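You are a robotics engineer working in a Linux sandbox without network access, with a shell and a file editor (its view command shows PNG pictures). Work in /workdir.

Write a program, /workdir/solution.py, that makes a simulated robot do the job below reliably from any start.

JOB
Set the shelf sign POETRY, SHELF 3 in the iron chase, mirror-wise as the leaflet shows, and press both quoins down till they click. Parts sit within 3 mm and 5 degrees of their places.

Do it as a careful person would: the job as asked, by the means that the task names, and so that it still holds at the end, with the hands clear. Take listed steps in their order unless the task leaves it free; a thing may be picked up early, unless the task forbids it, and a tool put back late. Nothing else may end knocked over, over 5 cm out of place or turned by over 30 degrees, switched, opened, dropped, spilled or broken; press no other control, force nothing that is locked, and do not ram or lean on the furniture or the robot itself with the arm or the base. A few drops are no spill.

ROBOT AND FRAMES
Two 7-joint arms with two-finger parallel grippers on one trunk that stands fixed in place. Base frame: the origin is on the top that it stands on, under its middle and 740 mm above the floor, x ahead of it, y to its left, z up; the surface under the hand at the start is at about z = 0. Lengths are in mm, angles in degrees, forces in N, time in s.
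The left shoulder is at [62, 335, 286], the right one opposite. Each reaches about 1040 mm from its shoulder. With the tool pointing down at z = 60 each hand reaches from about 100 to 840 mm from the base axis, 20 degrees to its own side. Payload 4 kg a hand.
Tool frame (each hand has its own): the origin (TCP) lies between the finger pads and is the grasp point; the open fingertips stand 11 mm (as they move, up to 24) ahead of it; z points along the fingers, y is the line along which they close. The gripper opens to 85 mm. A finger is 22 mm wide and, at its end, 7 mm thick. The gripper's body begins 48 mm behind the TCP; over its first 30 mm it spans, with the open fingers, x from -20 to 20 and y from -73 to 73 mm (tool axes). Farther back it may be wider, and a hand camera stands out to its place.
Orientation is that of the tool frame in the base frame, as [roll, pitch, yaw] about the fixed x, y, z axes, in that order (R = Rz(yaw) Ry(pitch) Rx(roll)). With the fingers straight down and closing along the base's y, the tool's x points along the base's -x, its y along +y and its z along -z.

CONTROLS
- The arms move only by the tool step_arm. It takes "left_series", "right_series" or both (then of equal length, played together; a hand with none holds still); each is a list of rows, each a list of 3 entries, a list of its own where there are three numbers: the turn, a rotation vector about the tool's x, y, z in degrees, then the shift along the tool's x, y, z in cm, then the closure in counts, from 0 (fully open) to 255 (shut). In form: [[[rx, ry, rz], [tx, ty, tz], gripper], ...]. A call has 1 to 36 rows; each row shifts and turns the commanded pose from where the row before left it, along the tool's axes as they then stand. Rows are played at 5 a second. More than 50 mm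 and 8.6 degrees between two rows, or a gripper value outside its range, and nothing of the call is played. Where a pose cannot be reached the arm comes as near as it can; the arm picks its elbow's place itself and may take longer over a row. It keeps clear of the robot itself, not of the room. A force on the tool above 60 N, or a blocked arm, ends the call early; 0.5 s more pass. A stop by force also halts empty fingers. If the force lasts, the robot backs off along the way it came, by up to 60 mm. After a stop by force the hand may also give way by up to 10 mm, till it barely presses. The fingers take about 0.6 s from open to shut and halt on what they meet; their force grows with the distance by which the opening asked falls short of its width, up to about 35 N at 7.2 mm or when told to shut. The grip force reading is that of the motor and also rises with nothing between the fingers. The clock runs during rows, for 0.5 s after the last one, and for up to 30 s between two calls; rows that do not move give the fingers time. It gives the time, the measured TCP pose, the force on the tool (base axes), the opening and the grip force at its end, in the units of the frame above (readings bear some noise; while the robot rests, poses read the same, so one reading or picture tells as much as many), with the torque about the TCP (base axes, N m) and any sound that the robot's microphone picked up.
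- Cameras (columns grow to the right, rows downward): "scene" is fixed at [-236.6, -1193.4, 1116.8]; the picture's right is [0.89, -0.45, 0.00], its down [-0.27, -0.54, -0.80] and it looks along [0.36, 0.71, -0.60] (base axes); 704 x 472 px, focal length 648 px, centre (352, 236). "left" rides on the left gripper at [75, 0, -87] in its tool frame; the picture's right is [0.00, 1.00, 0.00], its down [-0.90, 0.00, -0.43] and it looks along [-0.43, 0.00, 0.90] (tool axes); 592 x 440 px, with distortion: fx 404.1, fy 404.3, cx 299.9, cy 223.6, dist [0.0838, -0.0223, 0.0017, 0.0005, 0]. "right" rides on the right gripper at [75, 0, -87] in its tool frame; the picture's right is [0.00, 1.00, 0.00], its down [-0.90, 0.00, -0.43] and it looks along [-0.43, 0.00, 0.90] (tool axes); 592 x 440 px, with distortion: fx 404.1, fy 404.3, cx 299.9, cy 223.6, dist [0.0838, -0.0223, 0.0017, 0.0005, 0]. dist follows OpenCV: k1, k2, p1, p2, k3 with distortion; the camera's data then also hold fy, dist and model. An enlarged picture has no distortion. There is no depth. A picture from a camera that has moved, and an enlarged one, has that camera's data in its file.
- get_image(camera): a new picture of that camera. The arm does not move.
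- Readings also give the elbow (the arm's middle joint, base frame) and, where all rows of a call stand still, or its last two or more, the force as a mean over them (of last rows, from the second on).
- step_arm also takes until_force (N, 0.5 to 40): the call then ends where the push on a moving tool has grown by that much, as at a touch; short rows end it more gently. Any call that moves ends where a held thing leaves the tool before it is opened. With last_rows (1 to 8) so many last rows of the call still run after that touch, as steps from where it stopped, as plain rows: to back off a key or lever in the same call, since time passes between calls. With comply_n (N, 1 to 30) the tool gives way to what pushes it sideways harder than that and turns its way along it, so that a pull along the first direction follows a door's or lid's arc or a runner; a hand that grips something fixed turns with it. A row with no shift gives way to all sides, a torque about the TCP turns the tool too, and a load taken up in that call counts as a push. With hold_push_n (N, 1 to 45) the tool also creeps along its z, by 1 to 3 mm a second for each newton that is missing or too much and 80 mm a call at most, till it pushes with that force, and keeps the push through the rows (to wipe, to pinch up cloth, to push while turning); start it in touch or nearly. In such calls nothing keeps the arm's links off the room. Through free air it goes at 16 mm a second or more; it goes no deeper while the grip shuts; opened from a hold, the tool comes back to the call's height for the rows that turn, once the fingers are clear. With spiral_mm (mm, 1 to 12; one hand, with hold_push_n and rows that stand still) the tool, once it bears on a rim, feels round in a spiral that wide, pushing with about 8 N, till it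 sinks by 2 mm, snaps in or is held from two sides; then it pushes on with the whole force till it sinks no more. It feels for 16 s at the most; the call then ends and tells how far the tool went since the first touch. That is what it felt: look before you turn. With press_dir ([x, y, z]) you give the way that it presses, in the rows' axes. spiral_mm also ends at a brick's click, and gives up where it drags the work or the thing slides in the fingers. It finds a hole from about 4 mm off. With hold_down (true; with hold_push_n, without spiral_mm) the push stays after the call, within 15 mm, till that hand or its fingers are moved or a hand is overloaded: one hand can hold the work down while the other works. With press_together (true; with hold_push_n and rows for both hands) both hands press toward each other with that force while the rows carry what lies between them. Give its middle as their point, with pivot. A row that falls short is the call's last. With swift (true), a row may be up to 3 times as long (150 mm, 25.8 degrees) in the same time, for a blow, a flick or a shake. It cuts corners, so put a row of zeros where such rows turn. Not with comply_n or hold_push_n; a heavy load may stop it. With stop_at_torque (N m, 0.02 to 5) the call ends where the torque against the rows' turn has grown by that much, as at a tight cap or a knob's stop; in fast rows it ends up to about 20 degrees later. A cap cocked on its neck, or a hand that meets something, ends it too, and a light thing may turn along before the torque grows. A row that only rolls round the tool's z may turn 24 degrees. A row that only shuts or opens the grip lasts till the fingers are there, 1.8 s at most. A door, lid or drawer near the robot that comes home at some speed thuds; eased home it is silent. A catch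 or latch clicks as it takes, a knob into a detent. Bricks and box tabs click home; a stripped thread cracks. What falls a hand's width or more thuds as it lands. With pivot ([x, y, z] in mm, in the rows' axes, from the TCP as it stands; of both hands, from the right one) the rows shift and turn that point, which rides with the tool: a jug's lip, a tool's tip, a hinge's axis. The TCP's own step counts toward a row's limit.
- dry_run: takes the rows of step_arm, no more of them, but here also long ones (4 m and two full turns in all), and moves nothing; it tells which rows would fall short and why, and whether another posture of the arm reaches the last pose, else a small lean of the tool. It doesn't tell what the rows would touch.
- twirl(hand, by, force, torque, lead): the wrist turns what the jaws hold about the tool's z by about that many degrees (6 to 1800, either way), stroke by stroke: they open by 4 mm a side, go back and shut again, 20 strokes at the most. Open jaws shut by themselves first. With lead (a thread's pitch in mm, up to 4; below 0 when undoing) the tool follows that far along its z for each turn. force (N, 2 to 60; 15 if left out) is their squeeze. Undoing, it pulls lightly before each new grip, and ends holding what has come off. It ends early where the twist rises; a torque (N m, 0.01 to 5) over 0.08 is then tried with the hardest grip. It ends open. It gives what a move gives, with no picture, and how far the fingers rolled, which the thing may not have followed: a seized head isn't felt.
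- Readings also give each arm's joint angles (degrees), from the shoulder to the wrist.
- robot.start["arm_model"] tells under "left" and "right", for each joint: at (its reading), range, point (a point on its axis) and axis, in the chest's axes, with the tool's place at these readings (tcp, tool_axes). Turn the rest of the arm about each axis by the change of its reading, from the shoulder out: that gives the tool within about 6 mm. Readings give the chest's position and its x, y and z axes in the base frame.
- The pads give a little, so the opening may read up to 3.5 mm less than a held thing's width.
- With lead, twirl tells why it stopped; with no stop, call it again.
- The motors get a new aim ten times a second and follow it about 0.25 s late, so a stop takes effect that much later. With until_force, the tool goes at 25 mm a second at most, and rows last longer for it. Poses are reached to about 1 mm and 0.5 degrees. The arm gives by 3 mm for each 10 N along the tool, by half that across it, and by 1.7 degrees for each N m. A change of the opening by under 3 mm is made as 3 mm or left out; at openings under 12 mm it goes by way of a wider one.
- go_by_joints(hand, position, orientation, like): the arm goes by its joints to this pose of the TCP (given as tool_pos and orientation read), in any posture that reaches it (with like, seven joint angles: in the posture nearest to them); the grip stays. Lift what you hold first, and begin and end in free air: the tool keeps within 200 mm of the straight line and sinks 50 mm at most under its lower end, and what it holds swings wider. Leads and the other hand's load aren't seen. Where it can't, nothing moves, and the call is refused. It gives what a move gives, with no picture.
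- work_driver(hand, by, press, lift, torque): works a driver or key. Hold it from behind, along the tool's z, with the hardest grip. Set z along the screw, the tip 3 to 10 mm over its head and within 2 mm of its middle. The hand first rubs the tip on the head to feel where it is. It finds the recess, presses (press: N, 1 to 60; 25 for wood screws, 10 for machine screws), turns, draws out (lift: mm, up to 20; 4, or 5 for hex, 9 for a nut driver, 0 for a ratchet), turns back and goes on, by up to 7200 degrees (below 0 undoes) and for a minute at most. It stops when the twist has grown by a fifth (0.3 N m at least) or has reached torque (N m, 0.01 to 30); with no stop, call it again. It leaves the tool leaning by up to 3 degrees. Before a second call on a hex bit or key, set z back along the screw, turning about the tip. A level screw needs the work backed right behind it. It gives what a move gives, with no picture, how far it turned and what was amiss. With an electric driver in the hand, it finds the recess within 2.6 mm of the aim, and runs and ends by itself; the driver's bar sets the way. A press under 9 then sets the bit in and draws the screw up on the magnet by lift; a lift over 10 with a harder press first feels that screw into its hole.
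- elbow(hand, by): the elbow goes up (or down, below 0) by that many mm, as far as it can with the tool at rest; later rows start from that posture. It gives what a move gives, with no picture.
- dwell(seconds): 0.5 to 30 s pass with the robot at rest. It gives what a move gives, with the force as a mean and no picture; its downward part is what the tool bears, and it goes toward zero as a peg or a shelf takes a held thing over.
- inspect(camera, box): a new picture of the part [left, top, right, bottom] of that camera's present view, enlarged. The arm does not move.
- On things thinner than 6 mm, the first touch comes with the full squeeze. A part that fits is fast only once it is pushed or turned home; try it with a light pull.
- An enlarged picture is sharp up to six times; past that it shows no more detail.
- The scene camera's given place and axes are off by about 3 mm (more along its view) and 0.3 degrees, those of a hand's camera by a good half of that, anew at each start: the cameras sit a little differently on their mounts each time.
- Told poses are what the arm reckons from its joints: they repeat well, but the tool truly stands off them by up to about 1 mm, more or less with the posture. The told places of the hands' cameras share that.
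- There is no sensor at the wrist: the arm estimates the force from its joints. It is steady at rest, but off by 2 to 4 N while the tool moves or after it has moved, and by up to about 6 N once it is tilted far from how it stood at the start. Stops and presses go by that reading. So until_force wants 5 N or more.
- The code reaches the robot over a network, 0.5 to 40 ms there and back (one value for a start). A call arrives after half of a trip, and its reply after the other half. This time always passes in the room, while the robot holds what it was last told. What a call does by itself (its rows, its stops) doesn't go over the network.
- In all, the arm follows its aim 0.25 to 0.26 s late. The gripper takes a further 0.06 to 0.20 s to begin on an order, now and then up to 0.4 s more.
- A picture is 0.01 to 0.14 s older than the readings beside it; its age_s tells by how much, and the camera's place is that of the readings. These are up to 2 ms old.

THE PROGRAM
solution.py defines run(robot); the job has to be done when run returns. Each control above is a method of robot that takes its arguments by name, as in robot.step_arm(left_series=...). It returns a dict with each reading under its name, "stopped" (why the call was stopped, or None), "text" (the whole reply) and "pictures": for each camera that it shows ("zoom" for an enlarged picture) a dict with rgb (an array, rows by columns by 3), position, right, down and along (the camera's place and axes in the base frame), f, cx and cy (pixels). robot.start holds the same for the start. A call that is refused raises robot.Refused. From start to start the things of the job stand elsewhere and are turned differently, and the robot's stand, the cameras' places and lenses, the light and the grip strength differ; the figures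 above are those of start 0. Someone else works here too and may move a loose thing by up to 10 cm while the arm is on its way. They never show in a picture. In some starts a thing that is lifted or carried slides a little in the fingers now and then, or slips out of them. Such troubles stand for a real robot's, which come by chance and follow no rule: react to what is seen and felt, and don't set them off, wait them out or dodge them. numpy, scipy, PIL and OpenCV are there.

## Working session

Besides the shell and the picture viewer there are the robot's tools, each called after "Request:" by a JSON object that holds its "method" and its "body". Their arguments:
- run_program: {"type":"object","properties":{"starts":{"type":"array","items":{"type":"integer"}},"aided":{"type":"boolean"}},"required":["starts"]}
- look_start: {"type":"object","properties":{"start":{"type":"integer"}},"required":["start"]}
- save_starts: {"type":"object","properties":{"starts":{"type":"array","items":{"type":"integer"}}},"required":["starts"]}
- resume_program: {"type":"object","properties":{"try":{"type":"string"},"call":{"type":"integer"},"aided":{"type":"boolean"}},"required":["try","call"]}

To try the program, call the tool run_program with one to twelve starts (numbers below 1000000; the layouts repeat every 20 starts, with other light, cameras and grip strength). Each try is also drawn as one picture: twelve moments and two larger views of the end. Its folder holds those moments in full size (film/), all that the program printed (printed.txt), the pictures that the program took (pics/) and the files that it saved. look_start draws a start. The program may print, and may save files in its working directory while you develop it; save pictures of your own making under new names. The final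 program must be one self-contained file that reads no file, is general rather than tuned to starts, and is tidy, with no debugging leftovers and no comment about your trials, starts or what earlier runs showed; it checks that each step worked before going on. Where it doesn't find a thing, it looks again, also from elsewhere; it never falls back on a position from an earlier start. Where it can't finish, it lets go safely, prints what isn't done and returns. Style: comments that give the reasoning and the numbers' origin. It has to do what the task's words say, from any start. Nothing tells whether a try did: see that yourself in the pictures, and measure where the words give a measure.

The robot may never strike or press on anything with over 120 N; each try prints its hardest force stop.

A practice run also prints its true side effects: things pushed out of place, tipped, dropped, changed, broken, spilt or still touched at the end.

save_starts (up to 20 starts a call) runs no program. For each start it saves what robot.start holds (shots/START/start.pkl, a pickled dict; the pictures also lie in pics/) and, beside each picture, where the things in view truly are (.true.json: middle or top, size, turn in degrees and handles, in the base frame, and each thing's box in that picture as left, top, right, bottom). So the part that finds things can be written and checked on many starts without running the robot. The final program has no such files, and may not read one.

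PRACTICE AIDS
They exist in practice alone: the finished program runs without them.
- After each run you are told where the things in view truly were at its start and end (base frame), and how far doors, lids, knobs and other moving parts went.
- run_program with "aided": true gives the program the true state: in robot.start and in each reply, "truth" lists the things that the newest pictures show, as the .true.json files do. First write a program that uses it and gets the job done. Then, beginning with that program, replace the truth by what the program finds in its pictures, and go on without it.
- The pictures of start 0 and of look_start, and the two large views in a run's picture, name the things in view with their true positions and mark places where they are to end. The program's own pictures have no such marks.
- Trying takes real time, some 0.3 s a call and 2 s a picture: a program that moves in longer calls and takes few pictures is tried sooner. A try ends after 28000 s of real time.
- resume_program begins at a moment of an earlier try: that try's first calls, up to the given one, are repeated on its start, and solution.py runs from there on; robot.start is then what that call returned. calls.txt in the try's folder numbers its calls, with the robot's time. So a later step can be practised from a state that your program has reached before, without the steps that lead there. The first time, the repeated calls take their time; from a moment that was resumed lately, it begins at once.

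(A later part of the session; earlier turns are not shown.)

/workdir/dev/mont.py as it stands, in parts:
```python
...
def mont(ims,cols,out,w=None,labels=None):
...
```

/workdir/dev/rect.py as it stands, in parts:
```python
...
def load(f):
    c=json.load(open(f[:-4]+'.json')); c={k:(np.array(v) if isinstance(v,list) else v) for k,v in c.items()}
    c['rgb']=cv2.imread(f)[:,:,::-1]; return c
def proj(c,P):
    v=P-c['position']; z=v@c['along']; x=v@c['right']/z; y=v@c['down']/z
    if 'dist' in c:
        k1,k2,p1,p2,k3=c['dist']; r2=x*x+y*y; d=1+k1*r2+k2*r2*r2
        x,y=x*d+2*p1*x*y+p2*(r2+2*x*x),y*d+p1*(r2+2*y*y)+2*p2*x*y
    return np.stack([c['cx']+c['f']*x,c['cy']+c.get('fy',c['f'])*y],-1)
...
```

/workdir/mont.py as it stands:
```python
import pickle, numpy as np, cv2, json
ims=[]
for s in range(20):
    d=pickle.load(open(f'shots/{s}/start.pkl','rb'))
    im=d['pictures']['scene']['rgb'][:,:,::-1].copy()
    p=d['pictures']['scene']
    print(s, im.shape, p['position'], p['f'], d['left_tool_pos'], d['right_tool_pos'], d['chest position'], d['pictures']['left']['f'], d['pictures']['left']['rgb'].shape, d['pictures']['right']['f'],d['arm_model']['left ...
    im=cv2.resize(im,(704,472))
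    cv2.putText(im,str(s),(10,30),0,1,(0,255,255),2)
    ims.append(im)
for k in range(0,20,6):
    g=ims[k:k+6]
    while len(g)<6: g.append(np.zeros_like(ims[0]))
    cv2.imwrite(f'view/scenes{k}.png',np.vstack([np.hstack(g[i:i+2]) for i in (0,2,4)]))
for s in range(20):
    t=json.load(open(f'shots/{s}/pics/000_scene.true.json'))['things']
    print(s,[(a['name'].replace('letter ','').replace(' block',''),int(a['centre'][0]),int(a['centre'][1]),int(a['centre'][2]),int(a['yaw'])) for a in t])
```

```bash
cd /workdir; ls; ls runs; cat dev/base0.py; cat dev/rect.py; cat dev/mont.py; cat solution.py | tail -60
```

```text
dev
mont.py
pics
runs
shots
solution.py
start0
view
002_start1
003_start12
004_start12
005_start12
006_start12
007_start12
008_start12
009_start12
010_start100
010_start101
010_start102
010_start103
010_start104
010_start105
010_start106
010_start107
010_start108
010_start109
010_start110
010_start111
import numpy as np, cv2, time, os
from scipy.spatial.transform import Rotation as Rot
np.set_printoptions(suppress=True,linewidth=200)
def rpy(o): return Rot.from_euler('xyz',o,degrees=True).as_matrix()
def down(yaw,tilt=0):
    # yaw: direction of tool x (camera side) in the base frame
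    return Rot.from_euler('z',yaw,degrees=True).as_matrix()@np.diag([1.,-1,-1])@Rot.from_euler('y',tilt,degrees=True).as_matrix()
class H:
    def __init__(s,robot):
        s.r=robot; s.last=dict(robot.start); s.g={'left':0,'right':0}
        s.cmd={h:s.pose(h) for h in s.g}
    def pose(s,h): return np.array(s.last[h+'_tool_pos'],float), rpy(s.last[h+'_orientation'])
    def rows(s,h,wps,step=40,rstep=8):
        p,R=s.cmd[h]; out=[]
        for (q,Q) in wps:
            q=np.array(q,float)
            rv=Rot.from_matrix(R.T@Q).as_rotvec()
            n=int(max(1,np.ceil(np.linalg.norm(q-p)/step),np.ceil(np.degrees(np.linalg.norm(rv))/rstep)))
            d=(q-p)/n
            for i in range(n):
                out.append([list(np.degrees(rv/n)),list(R.T@d/10),int(s.g[h])])
                R=R@Rot.from_rotvec(rv/n).as_matrix()
            p=q
        return out
    def call(s,name,**kw):
        t=time.time(); r=getattr(s.r,name)(**kw); s.last.update(r)
        return r
    def go(s,h,q,Q=None,step=40,still=0,**kw):
        if Q is None: Q=s.cmd[h][1]
        rows=s.rows(h,[(q,Q)],step)+[[[0,0,0],[0,0,0],int(s.g[h])]]*still
        for i in range(0,len(rows),36):
            r=s.call('step_arm',**{h+'_series':rows[i:i+36]},**kw)
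            if r['stopped']: break
        p,R=s.pose(h)
        s.cmd[h]=(np.array(q,float),Q) if not r["stopped"] and not kw.get("hold_push_n") and (kw.get("keep",1) and np.linalg.norm(p-q)<8) else (p,R)
        extra={k:v for k,v in r.items() if not k.startswith(('left','right','chest','text','time','pict','stopped','truth'))}
        print('go',h,np.round(q,1),'err',np.round(p-q,1),np.round(Rot.from_matrix(R@Q.T).as_rotvec(degrees=True),2),'F',r[h+'_contact_force'],'op',r[h+'_opening'],r[h+'_grasp_force'],'j',np.round(r[h+'_joint angles']),r['stopped'],'t',r['time_s'],extra or '')
        return r
    def by(s,h,d,**kw): return s.go(h,s.cmd[h][0]+np.array(d,float),**kw)
    def grip(s,h,g,n=1):
        s.g[h]=g
        r=s.call('step_arm',**{h+'_series':[[[0,0,0],[0,0,0],int(g)]]*n})
        print('grip',h,g,'op',r[h+'_opening'],r[h+'_grasp_force'],r[h+'_tool_pos'],'F',r[h+'_contact_force'],'t',r['time_s'],r['stopped'])
        return r
    def zoom(s,h,box):
        W,Hh=(704,472) if h=='scene' else (592,440)
        box=[float(np.clip(b,0,m)) for b,m in zip(box,(W,Hh,W,Hh))]
        try: return s.r.inspect(camera=h,box=box)['pictures']['zoom']
        except s.r.Refused as e: print('refused',e)
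    def pic(s,hand):
        s.cam=s.r.get_image(camera=hand)['pictures'][hand]; return s.cam
    def at(s,hand,P,mm):
        c=s.cam
        v=np.array(P)-c['position']; z=v@c['along']
        u=c['cx']+c['f']*(v@c['right'])/z; w=c['cy']+c['f']*(v@c['down'])/z
        k=c['f']*mm/z/2
        return s.zoom(hand,(u-k,w-k*.75,u+k,w+k*.75))
    def look(s,hand,q,Q):
        s.go(hand,q,Q); s.pic(hand)
def cnt(mm): return int(np.clip(round(np.interp(mm,[0,8.4,18,35,52.2,68.4,85],[255,230,200,150,100,50,0])),0,255))
import json,cv2,numpy as np
def load(f):
    c=json.load(open(f[:-4]+'.json')); c={k:(np.array(v) if isinstance(v,list) else v) for k,v in c.items()}
    c['rgb']=cv2.imread(f)[:,:,::-1]; return c
def proj(c,P):
    v=P-c['position']; z=v@c['along']; x=v@c['right']/z; y=v@c['down']/z
    if 'dist' in c:
        k1,k2,p1,p2,k3=c['dist']; r2=x*x+y*y; d=1+k1*r2+k2*r2*r2
        x,y=x*d+2*p1*x*y+p2*(r2+2*x*x),y*d+p1*(r2+2*y*y)+2*p2*x*y
    return np.stack([c['cx']+c['f']*x,c['cy']+c.get('fy',c['f'])*y],-1)
def ortho(c,x0,x1,y0,y1,z,res):
    xs=np.arange(x1,x0,-res); ys=np.arange(y1,y0,-res)
    X,Y=np.meshgrid(xs,ys,indexing='ij')
    uv=proj(c,np.stack([X,Y,np.full_like(X,z)],-1)).astype(np.float32)-0.5
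    return cv2.remap(np.ascontiguousarray(c['rgb']),uv[...,0],uv[...,1],cv2.INTER_LINEAR),xs,ys
import sys,cv2,numpy as np
def mont(ims,cols,out,w=None,labels=None):
    if w: ims=[cv2.resize(i,(w,int(i.shape[0]*w/i.shape[1])),interpolation=cv2.INTER_AREA) for i in ims]
    H=max(i.shape[0] for i in ims); W=max(i.shape[1] for i in ims)
    rows=(len(ims)+cols-1)//cols
    M=np.zeros((rows*H,cols*W,3),np.uint8)
    for k,i in enumerate(ims):
        if i.ndim==2: i=np.dstack([i]*3)
        i=i.copy()
        if labels: cv2.putText(i,labels[k],(3,14),0,.45,(0,255,255),1)
        M[k//cols*H:k//cols*H+i.shape[0],k%cols*W:k%cols*W+i.shape[1]]=i
    cv2.imwrite(out,M)
if __name__=='__main__':
    out,cols,w=sys.argv[1],int(sys.argv[2]),int(sys.argv[3]); fs=sys.argv[4:]
    mont([cv2.imread(f) for f in fs],cols,out,w or None,[f.split('/')[-1][:-4] for f in fs])
        return out
    def call(s,name,**kw):
        t=time.time(); r=getattr(s.r,name)(**kw); s.last.update(r)
        return r
    def go(s,h,q,Q=None,step=40,still=0,**kw):
        if Q is None: Q=s.cmd[h][1]
        rows=s.rows(h,[(q,Q)],step)+[[[0,0,0],[0,0,0],int(s.g[h])]]*still
        for i in range(0,len(rows),36):
            r=s.call('step_arm',**{h+'_series':rows[i:i+36]},**kw)
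            if r['stopped']: break
        p,R=s.pose(h)
        s.cmd[h]=(np.array(q,float),Q) if not r["stopped"] and not kw.get("hold_push_n") and (kw.get("keep",1) and np.linalg.norm(p-q)<8) else (p,R)
        extra={k:v for k,v in r.items() if not k.startswith(('left','right','chest','text','time','pict','stopped','truth'))}
        print('go',h,np.round(q,1),'err',np.round(p-q,1),np.round(Rot.from_matrix(R@Q.T).as_rotvec(degrees=True),2),'F',r[h+'_contact_force'],'op',r[h+'_opening'],r[h+'_grasp_force'],'j',np.round(r[h+'_joint angles']),r['stopped'],'t',r['time_s'],extra or '')
        return r
    def by(s,h,d,**kw): return s.go(h,s.cmd[h][0]+np.array(d,float),**kw)
    def grip(s,h,g,n=1):
        s.g[h]=g
        r=s.call('step_arm',**{h+'_series':[[[0,0,0],[0,0,0],int(g)]]*n})
        print('grip',h,g,'op',r[h+'_opening'],r[h+'_grasp_force'],r[h+'_tool_pos'],'F',r[h+'_contact_force'],'t',r['time_s'],r['stopped'])
        return r
    def zoom(s,h,box):
        W,Hh=(704,472) if h=='scene' else (592,440)
        box=[float(np.clip(b,0,m)) for b,m in zip(box,(W,Hh,W,Hh))]
        try: return s.r.inspect(camera=h,box=box)['pictures']['zoom']
        except s.r.Refused as e: print('refused',e)
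    def pic(s,hand):
        s.cam=s.r.get_image(camera=hand)['pictures'][hand]; return s.cam
    def at(s,hand,P,mm):
        c=s.cam
        v=np.array(P)-c['position']; z=v@c['along']
        u=c['cx']+c['f']*(v@c['right'])/z; w=c['cy']+c['f']*(v@c['down'])/z
        k=c['f']*mm/z/2
        return s.zoom(hand,(u-k,w-k*.75,u+k,w+k*.75))
    def look(s,hand,q,Q):
        s.go(hand,q,Q); s.pic(hand)
def cnt(mm): return int(np.clip(round(np.interp(mm,[0,8.4,18,35,52.2,68.4,85],[255,230,200,150,100,50,0])),0,255))
import pickle
def tip(o): return 23.8-56.9+np.sqrt(57.1**2-(o/2-5)**2)
def run(robot):
    t0=time.time()
    h=H(robot); data=[]
    for hand,s in (('left',1),('right',-1)):
        j7=h.last[hand+'_joint angles'][6]
        p=h.cmd[hand][0]
        az=np.degrees(np.arctan2(p[1]-335*s,p[0]-62)); yaw=az-s*j7; yaw=180+360*np.round((yaw-180)/360)
        print(hand,'j7',j7,'yaw',yaw,robot.start['arm_model'][hand]['axis'][6])
        h.go(hand,[p[0],p[1],340])
        for y in np.linspace(yaw,-90*s,4)[1:]: h.go(hand,[380,400*s,340],down(y))
    for hand,s in (('left',1),('right',-1)):
        h.grip(hand,cnt(85))
        for y in (110,300,490):
            h.go(hand,[360,y*s,340],down(-90*s,22)); data.append((hand,h.pic(hand)))
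        h.grip(hand,cnt(48)); z=h.zoom(hand,(150,240,450,440)); data.append((hand+'_fingers',z,dict(h.last)))
    pickle.dump(data,open('data.pkl','wb'))
    print(time.time()-t0)
    t0=time.time()
    for q in ([150,300,40],[900,300,40],[60,0,40],[100,-40,40],[360,-490,340]):
        h0=h.rows('left',[(np.array(q)+[0,0,100],down(-90)),(q,down(-90))],step=1000,rstep=300)
        print(q,robot.dry_run(left_series=h0),time.time()-t0)
```

```bash
cd /workdir; ls runs/010_start100 runs/010_start100/pics; python3 - <<'E'
import pickle,cv2,sys
sys.path.insert(0,'dev')
from mont import mont
d=pickle.load(open('runs/010_start100/data.pkl','rb'))
ims=[x[1]['rgb'][:,:,::-1] for x in d]
mont(ims,3,'view/a.png')
for x in d: print(x[0],{k:v for k,v in x[1].items() if k!='rgb'})
E
```

```text
runs/010_start100:
calls.txt
data.pkl
film
film.png
pics
printed.txt
solution.py

runs/010_start100/pics:
000_left.json
000_left.png
000_right.json
000_right.png
000_scene.json
000_scene.png
014_left.json
014_left.png
016_left.json
016_left.png
018_left.json
018_left.png
021_zoom.json
021_zoom.png
024_right.json
024_right.png
027_right.json
027_right.png
029_right.json
029_right.png
031_zoom.json
031_zoom.png
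left {'position': array([357.6,  73. , 449.4]), 'right': array([-1.    ,  0.0012, -0.0038]), 'down': array([0.001 , 0.9979, 0.0642]), 'along': array([ 0.0038,  0.0642, -0.9979]), 'f': 404.1, 'cx': 299.9, 'cy': 223.6, 'fy': 404.3, 'dist': array([ 0.0838, -0.0223,  0.0017,  0.0005,  0.    ]), 'model': 'radial', 'age_s': 0.02}
left {'position': array([357.5, 264. , 448.5]), 'right': array([-1.    , -0.0012, -0.0047]), 'down': array([-0.0016,  0.9982,  0.0605]), 'along': array([ 0.0047,  0.0605, -0.9981]), 'f': 404.1, 'cx': 299.9, 'cy': 223.6, 'fy': 404.3, 'dist': array([ 0.0838, -0.0223,  0.0017,  0.0005,  0.    ]), 'model': 'radial', 'age_s': 0.02}
left {'position': array([358.9, 452.2, 448.9]), 'right': array([-1.0e+00,  4.0e-04, -4.9e-03]), 'down': array([1.00e-04, 9.98e-01, 6.30e-02]), 'along': array([ 0.0049,  0.063 , -0.998 ]), 'f': 404.1, 'cx': 299.9, 'cy': 223.6, 'fy': 404.3, 'dist': array([ 0.0838, -0.0223,  0.0017,  0.0005,  0.    ]), 'model': 'radial', 'age_s': 0.019}
left_fingers {'position': array([357.9, 453.4, 448.8]), 'right': array([-1.0e+00, -3.0e-04, -4.9e-03]), 'down': array([-6.00e-04,  9.98e-01,  6.29e-02]), 'along': array([ 0.0049,  0.0629, -0.998 ]), 'f': 806.4, 'cx': 295.9, 'cy': 4.6, 'age_s': 0.019}
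right {'position': array([360.1, -73.5, 448.6]), 'right': array([ 1.e+00,  1.e-04, -1.e-03]), 'down': array([ 2.000e-04, -9.981e-01,  6.240e-02]), 'along': array([-0.001 , -0.0624, -0.998 ]), 'f': 404.1, 'cx': 299.9, 'cy': 223.6, 'fy': 404.3, 'dist': array([ 0.0838, -0.0223,  0.0017,  0.0005,  0.    ]), 'model': 'radial', 'age_s': 0.026}
right {'position': array([ 360.4, -263.5,  448.2]), 'right': array([ 1.e+00, -2.e-04, -7.e-04]), 'down': array([-2.000e-04, -9.981e-01,  6.110e-02]), 'along': array([-7.000e-04, -6.110e-02, -9.981e-01]), 'f': 404.1, 'cx': 299.9, 'cy': 223.6, 'fy': 404.3, 'dist': array([ 0.0838, -0.0223,  0.0017,  0.0005,  0.    ]), 'model': 'radial', 'age_s': 0.025}
right {'position': array([ 360.7, -452. ,  448.6]), 'right': array([ 1.0e+00,  5.0e-04, -1.2e-03]), 'down': array([ 5.000e-04, -9.981e-01,  6.230e-02]), 'along': array([-0.0013, -0.0624, -0.998 ]), 'f': 404.1, 'cx': 299.9, 'cy': 223.6, 'fy': 404.3, 'dist': array([ 0.0838, -0.0223,  0.0017,  0.0005,  0.    ]), 'model': 'radial', 'age_s': 0.015}
right_fingers {'position': array([ 360.7, -451.9,  448.6]), 'right': array([ 1.0e+00,  6.0e-04, -1.2e-03]), 'down': array([ 6.000e-04, -9.981e-01,  6.230e-02]), 'along': array([-0.0012, -0.0623, -0.9981]), 'f': 806.4, 'cx': 295.9, 'cy': 4.6, 'age_s': 0.02}
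```

View /workdir/view/a.png

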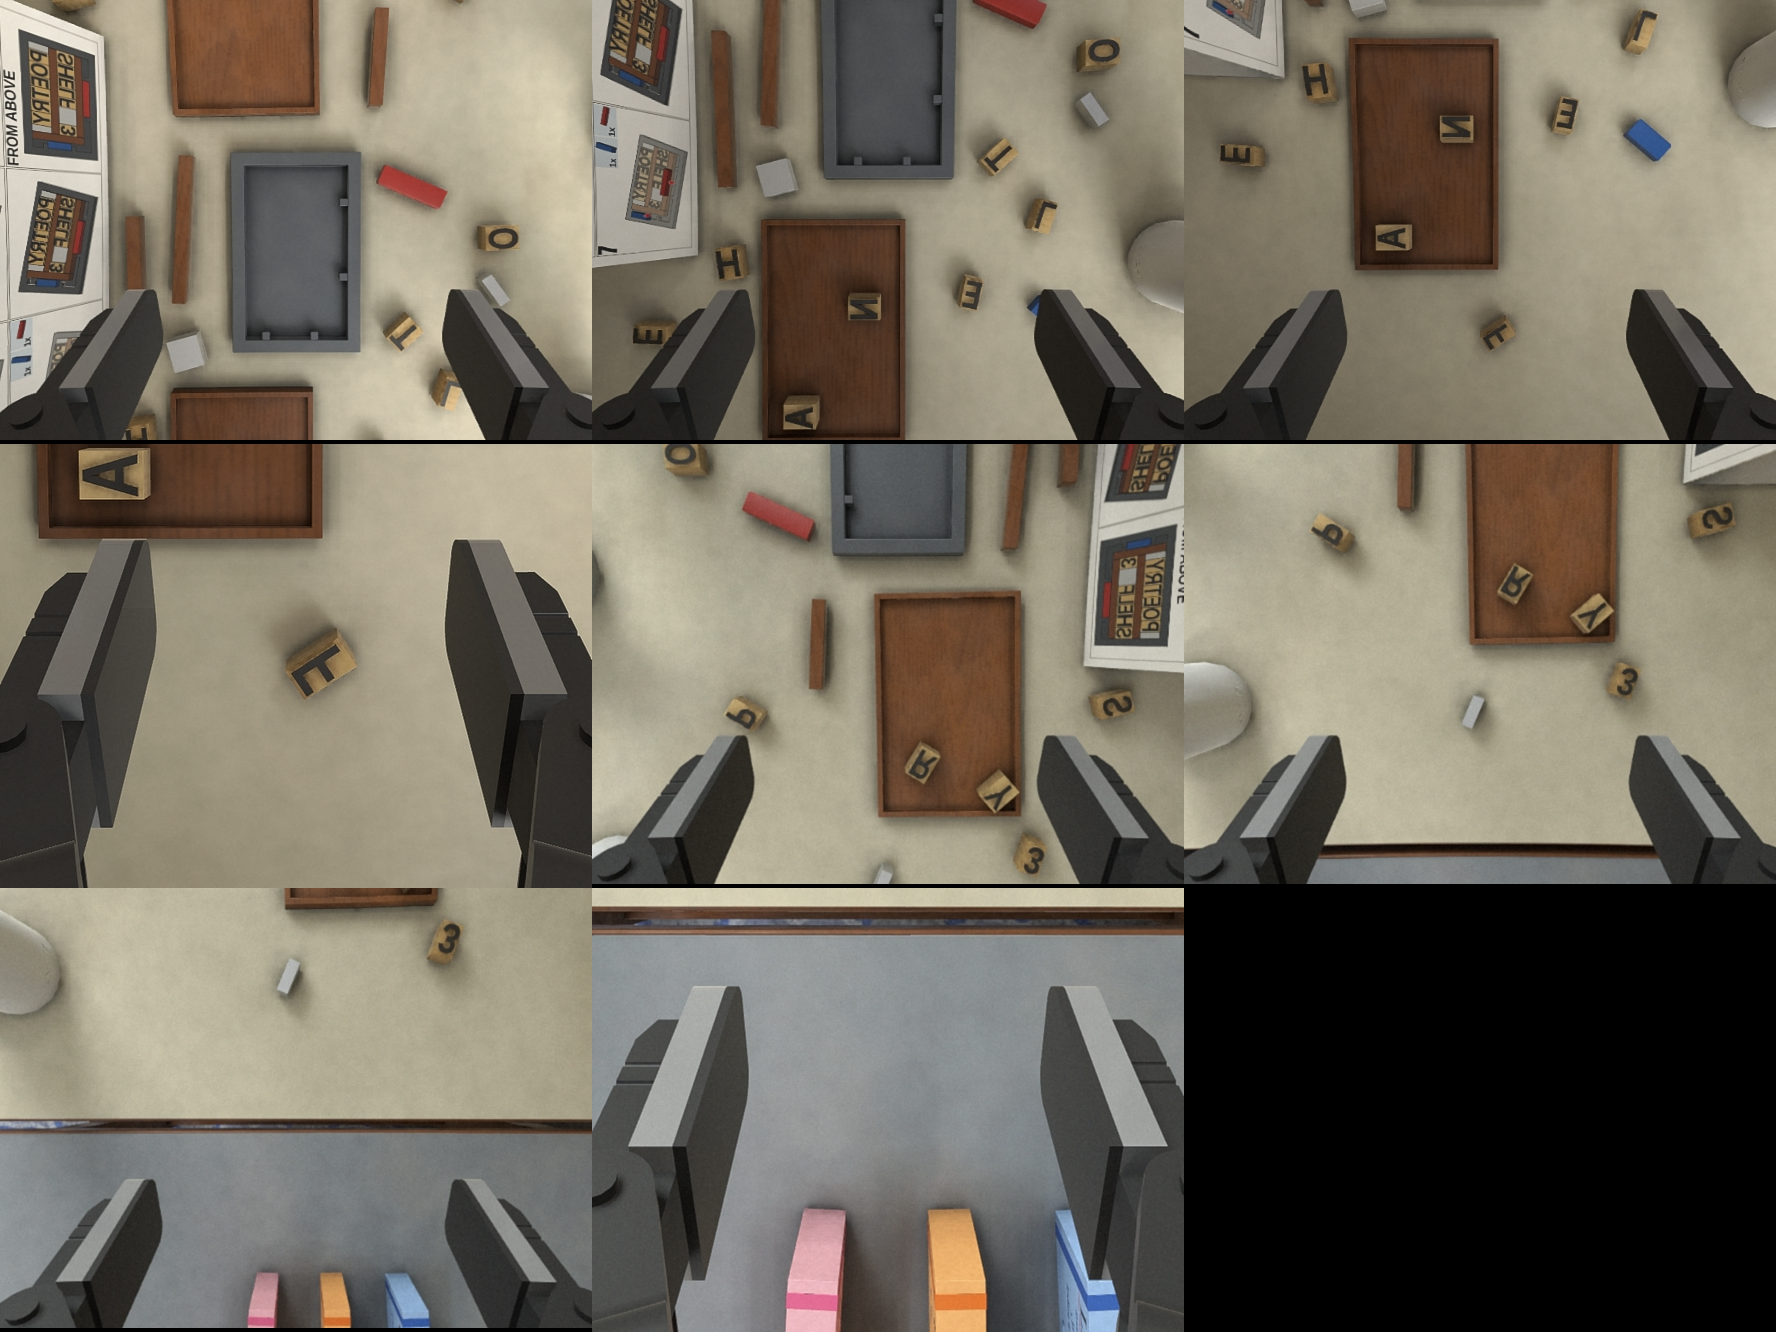

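```bash
cd /workdir; cat > dev/mosaic.py <<'E'
import pickle,cv2,sys,numpy as np
sys.path.insert(0,'dev')
from rect import *
from mont import mont
def mosaic(pics,res=1.5,z=10):
    xs=np.arange(760,-40,-res); ys=np.arange(720,-720,-res)
    X,Y=np.meshgrid(xs,ys,indexing='ij'); P=np.stack([X,Y,np.full_like(X,z)],-1)
    best=np.full(X.shape,1e9); out=np.zeros(X.shape+(3,),np.uint8)
    for c in pics:
        uv=proj(c,P).astype(np.float32)-.5
        v=P-c['position']; r=np.hypot(v@c['right'],v@c['down'])/(v@c['along'])
        ok=(r<1)&(uv[...,0]>0)&(uv[...,0]<591)&(uv[...,1]>0)&(uv[...,1]<439)&~((uv[...,1]>285)&(abs(uv[...,0]-300)>130))
        im=cv2.remap(c['rgb'],uv[...,0],uv[...,1],cv2.INTER_LINEAR)
        m=ok&(r<best); out[m]=im[m]; best[m]=r[m]
    return out
if __name__=='__main__':
    ims=[]
    for f in sys.argv[2:]:
        d=pickle.load(open(f+'/data.pkl','rb'))
        ims.append(mosaic([x[1] for x in d if x[0] in('left','right')])[:,:,::-1])
    mont(ims,2,sys.argv[1],labels=sys.argv[2:])
E
python3 dev/mosaic.py view/a.png runs/010_start10[0-5]; python3 dev/mosaic.py view/b.png runs/010_start10[6-9] runs/010_start11[01]
```

```text
(no output)
```

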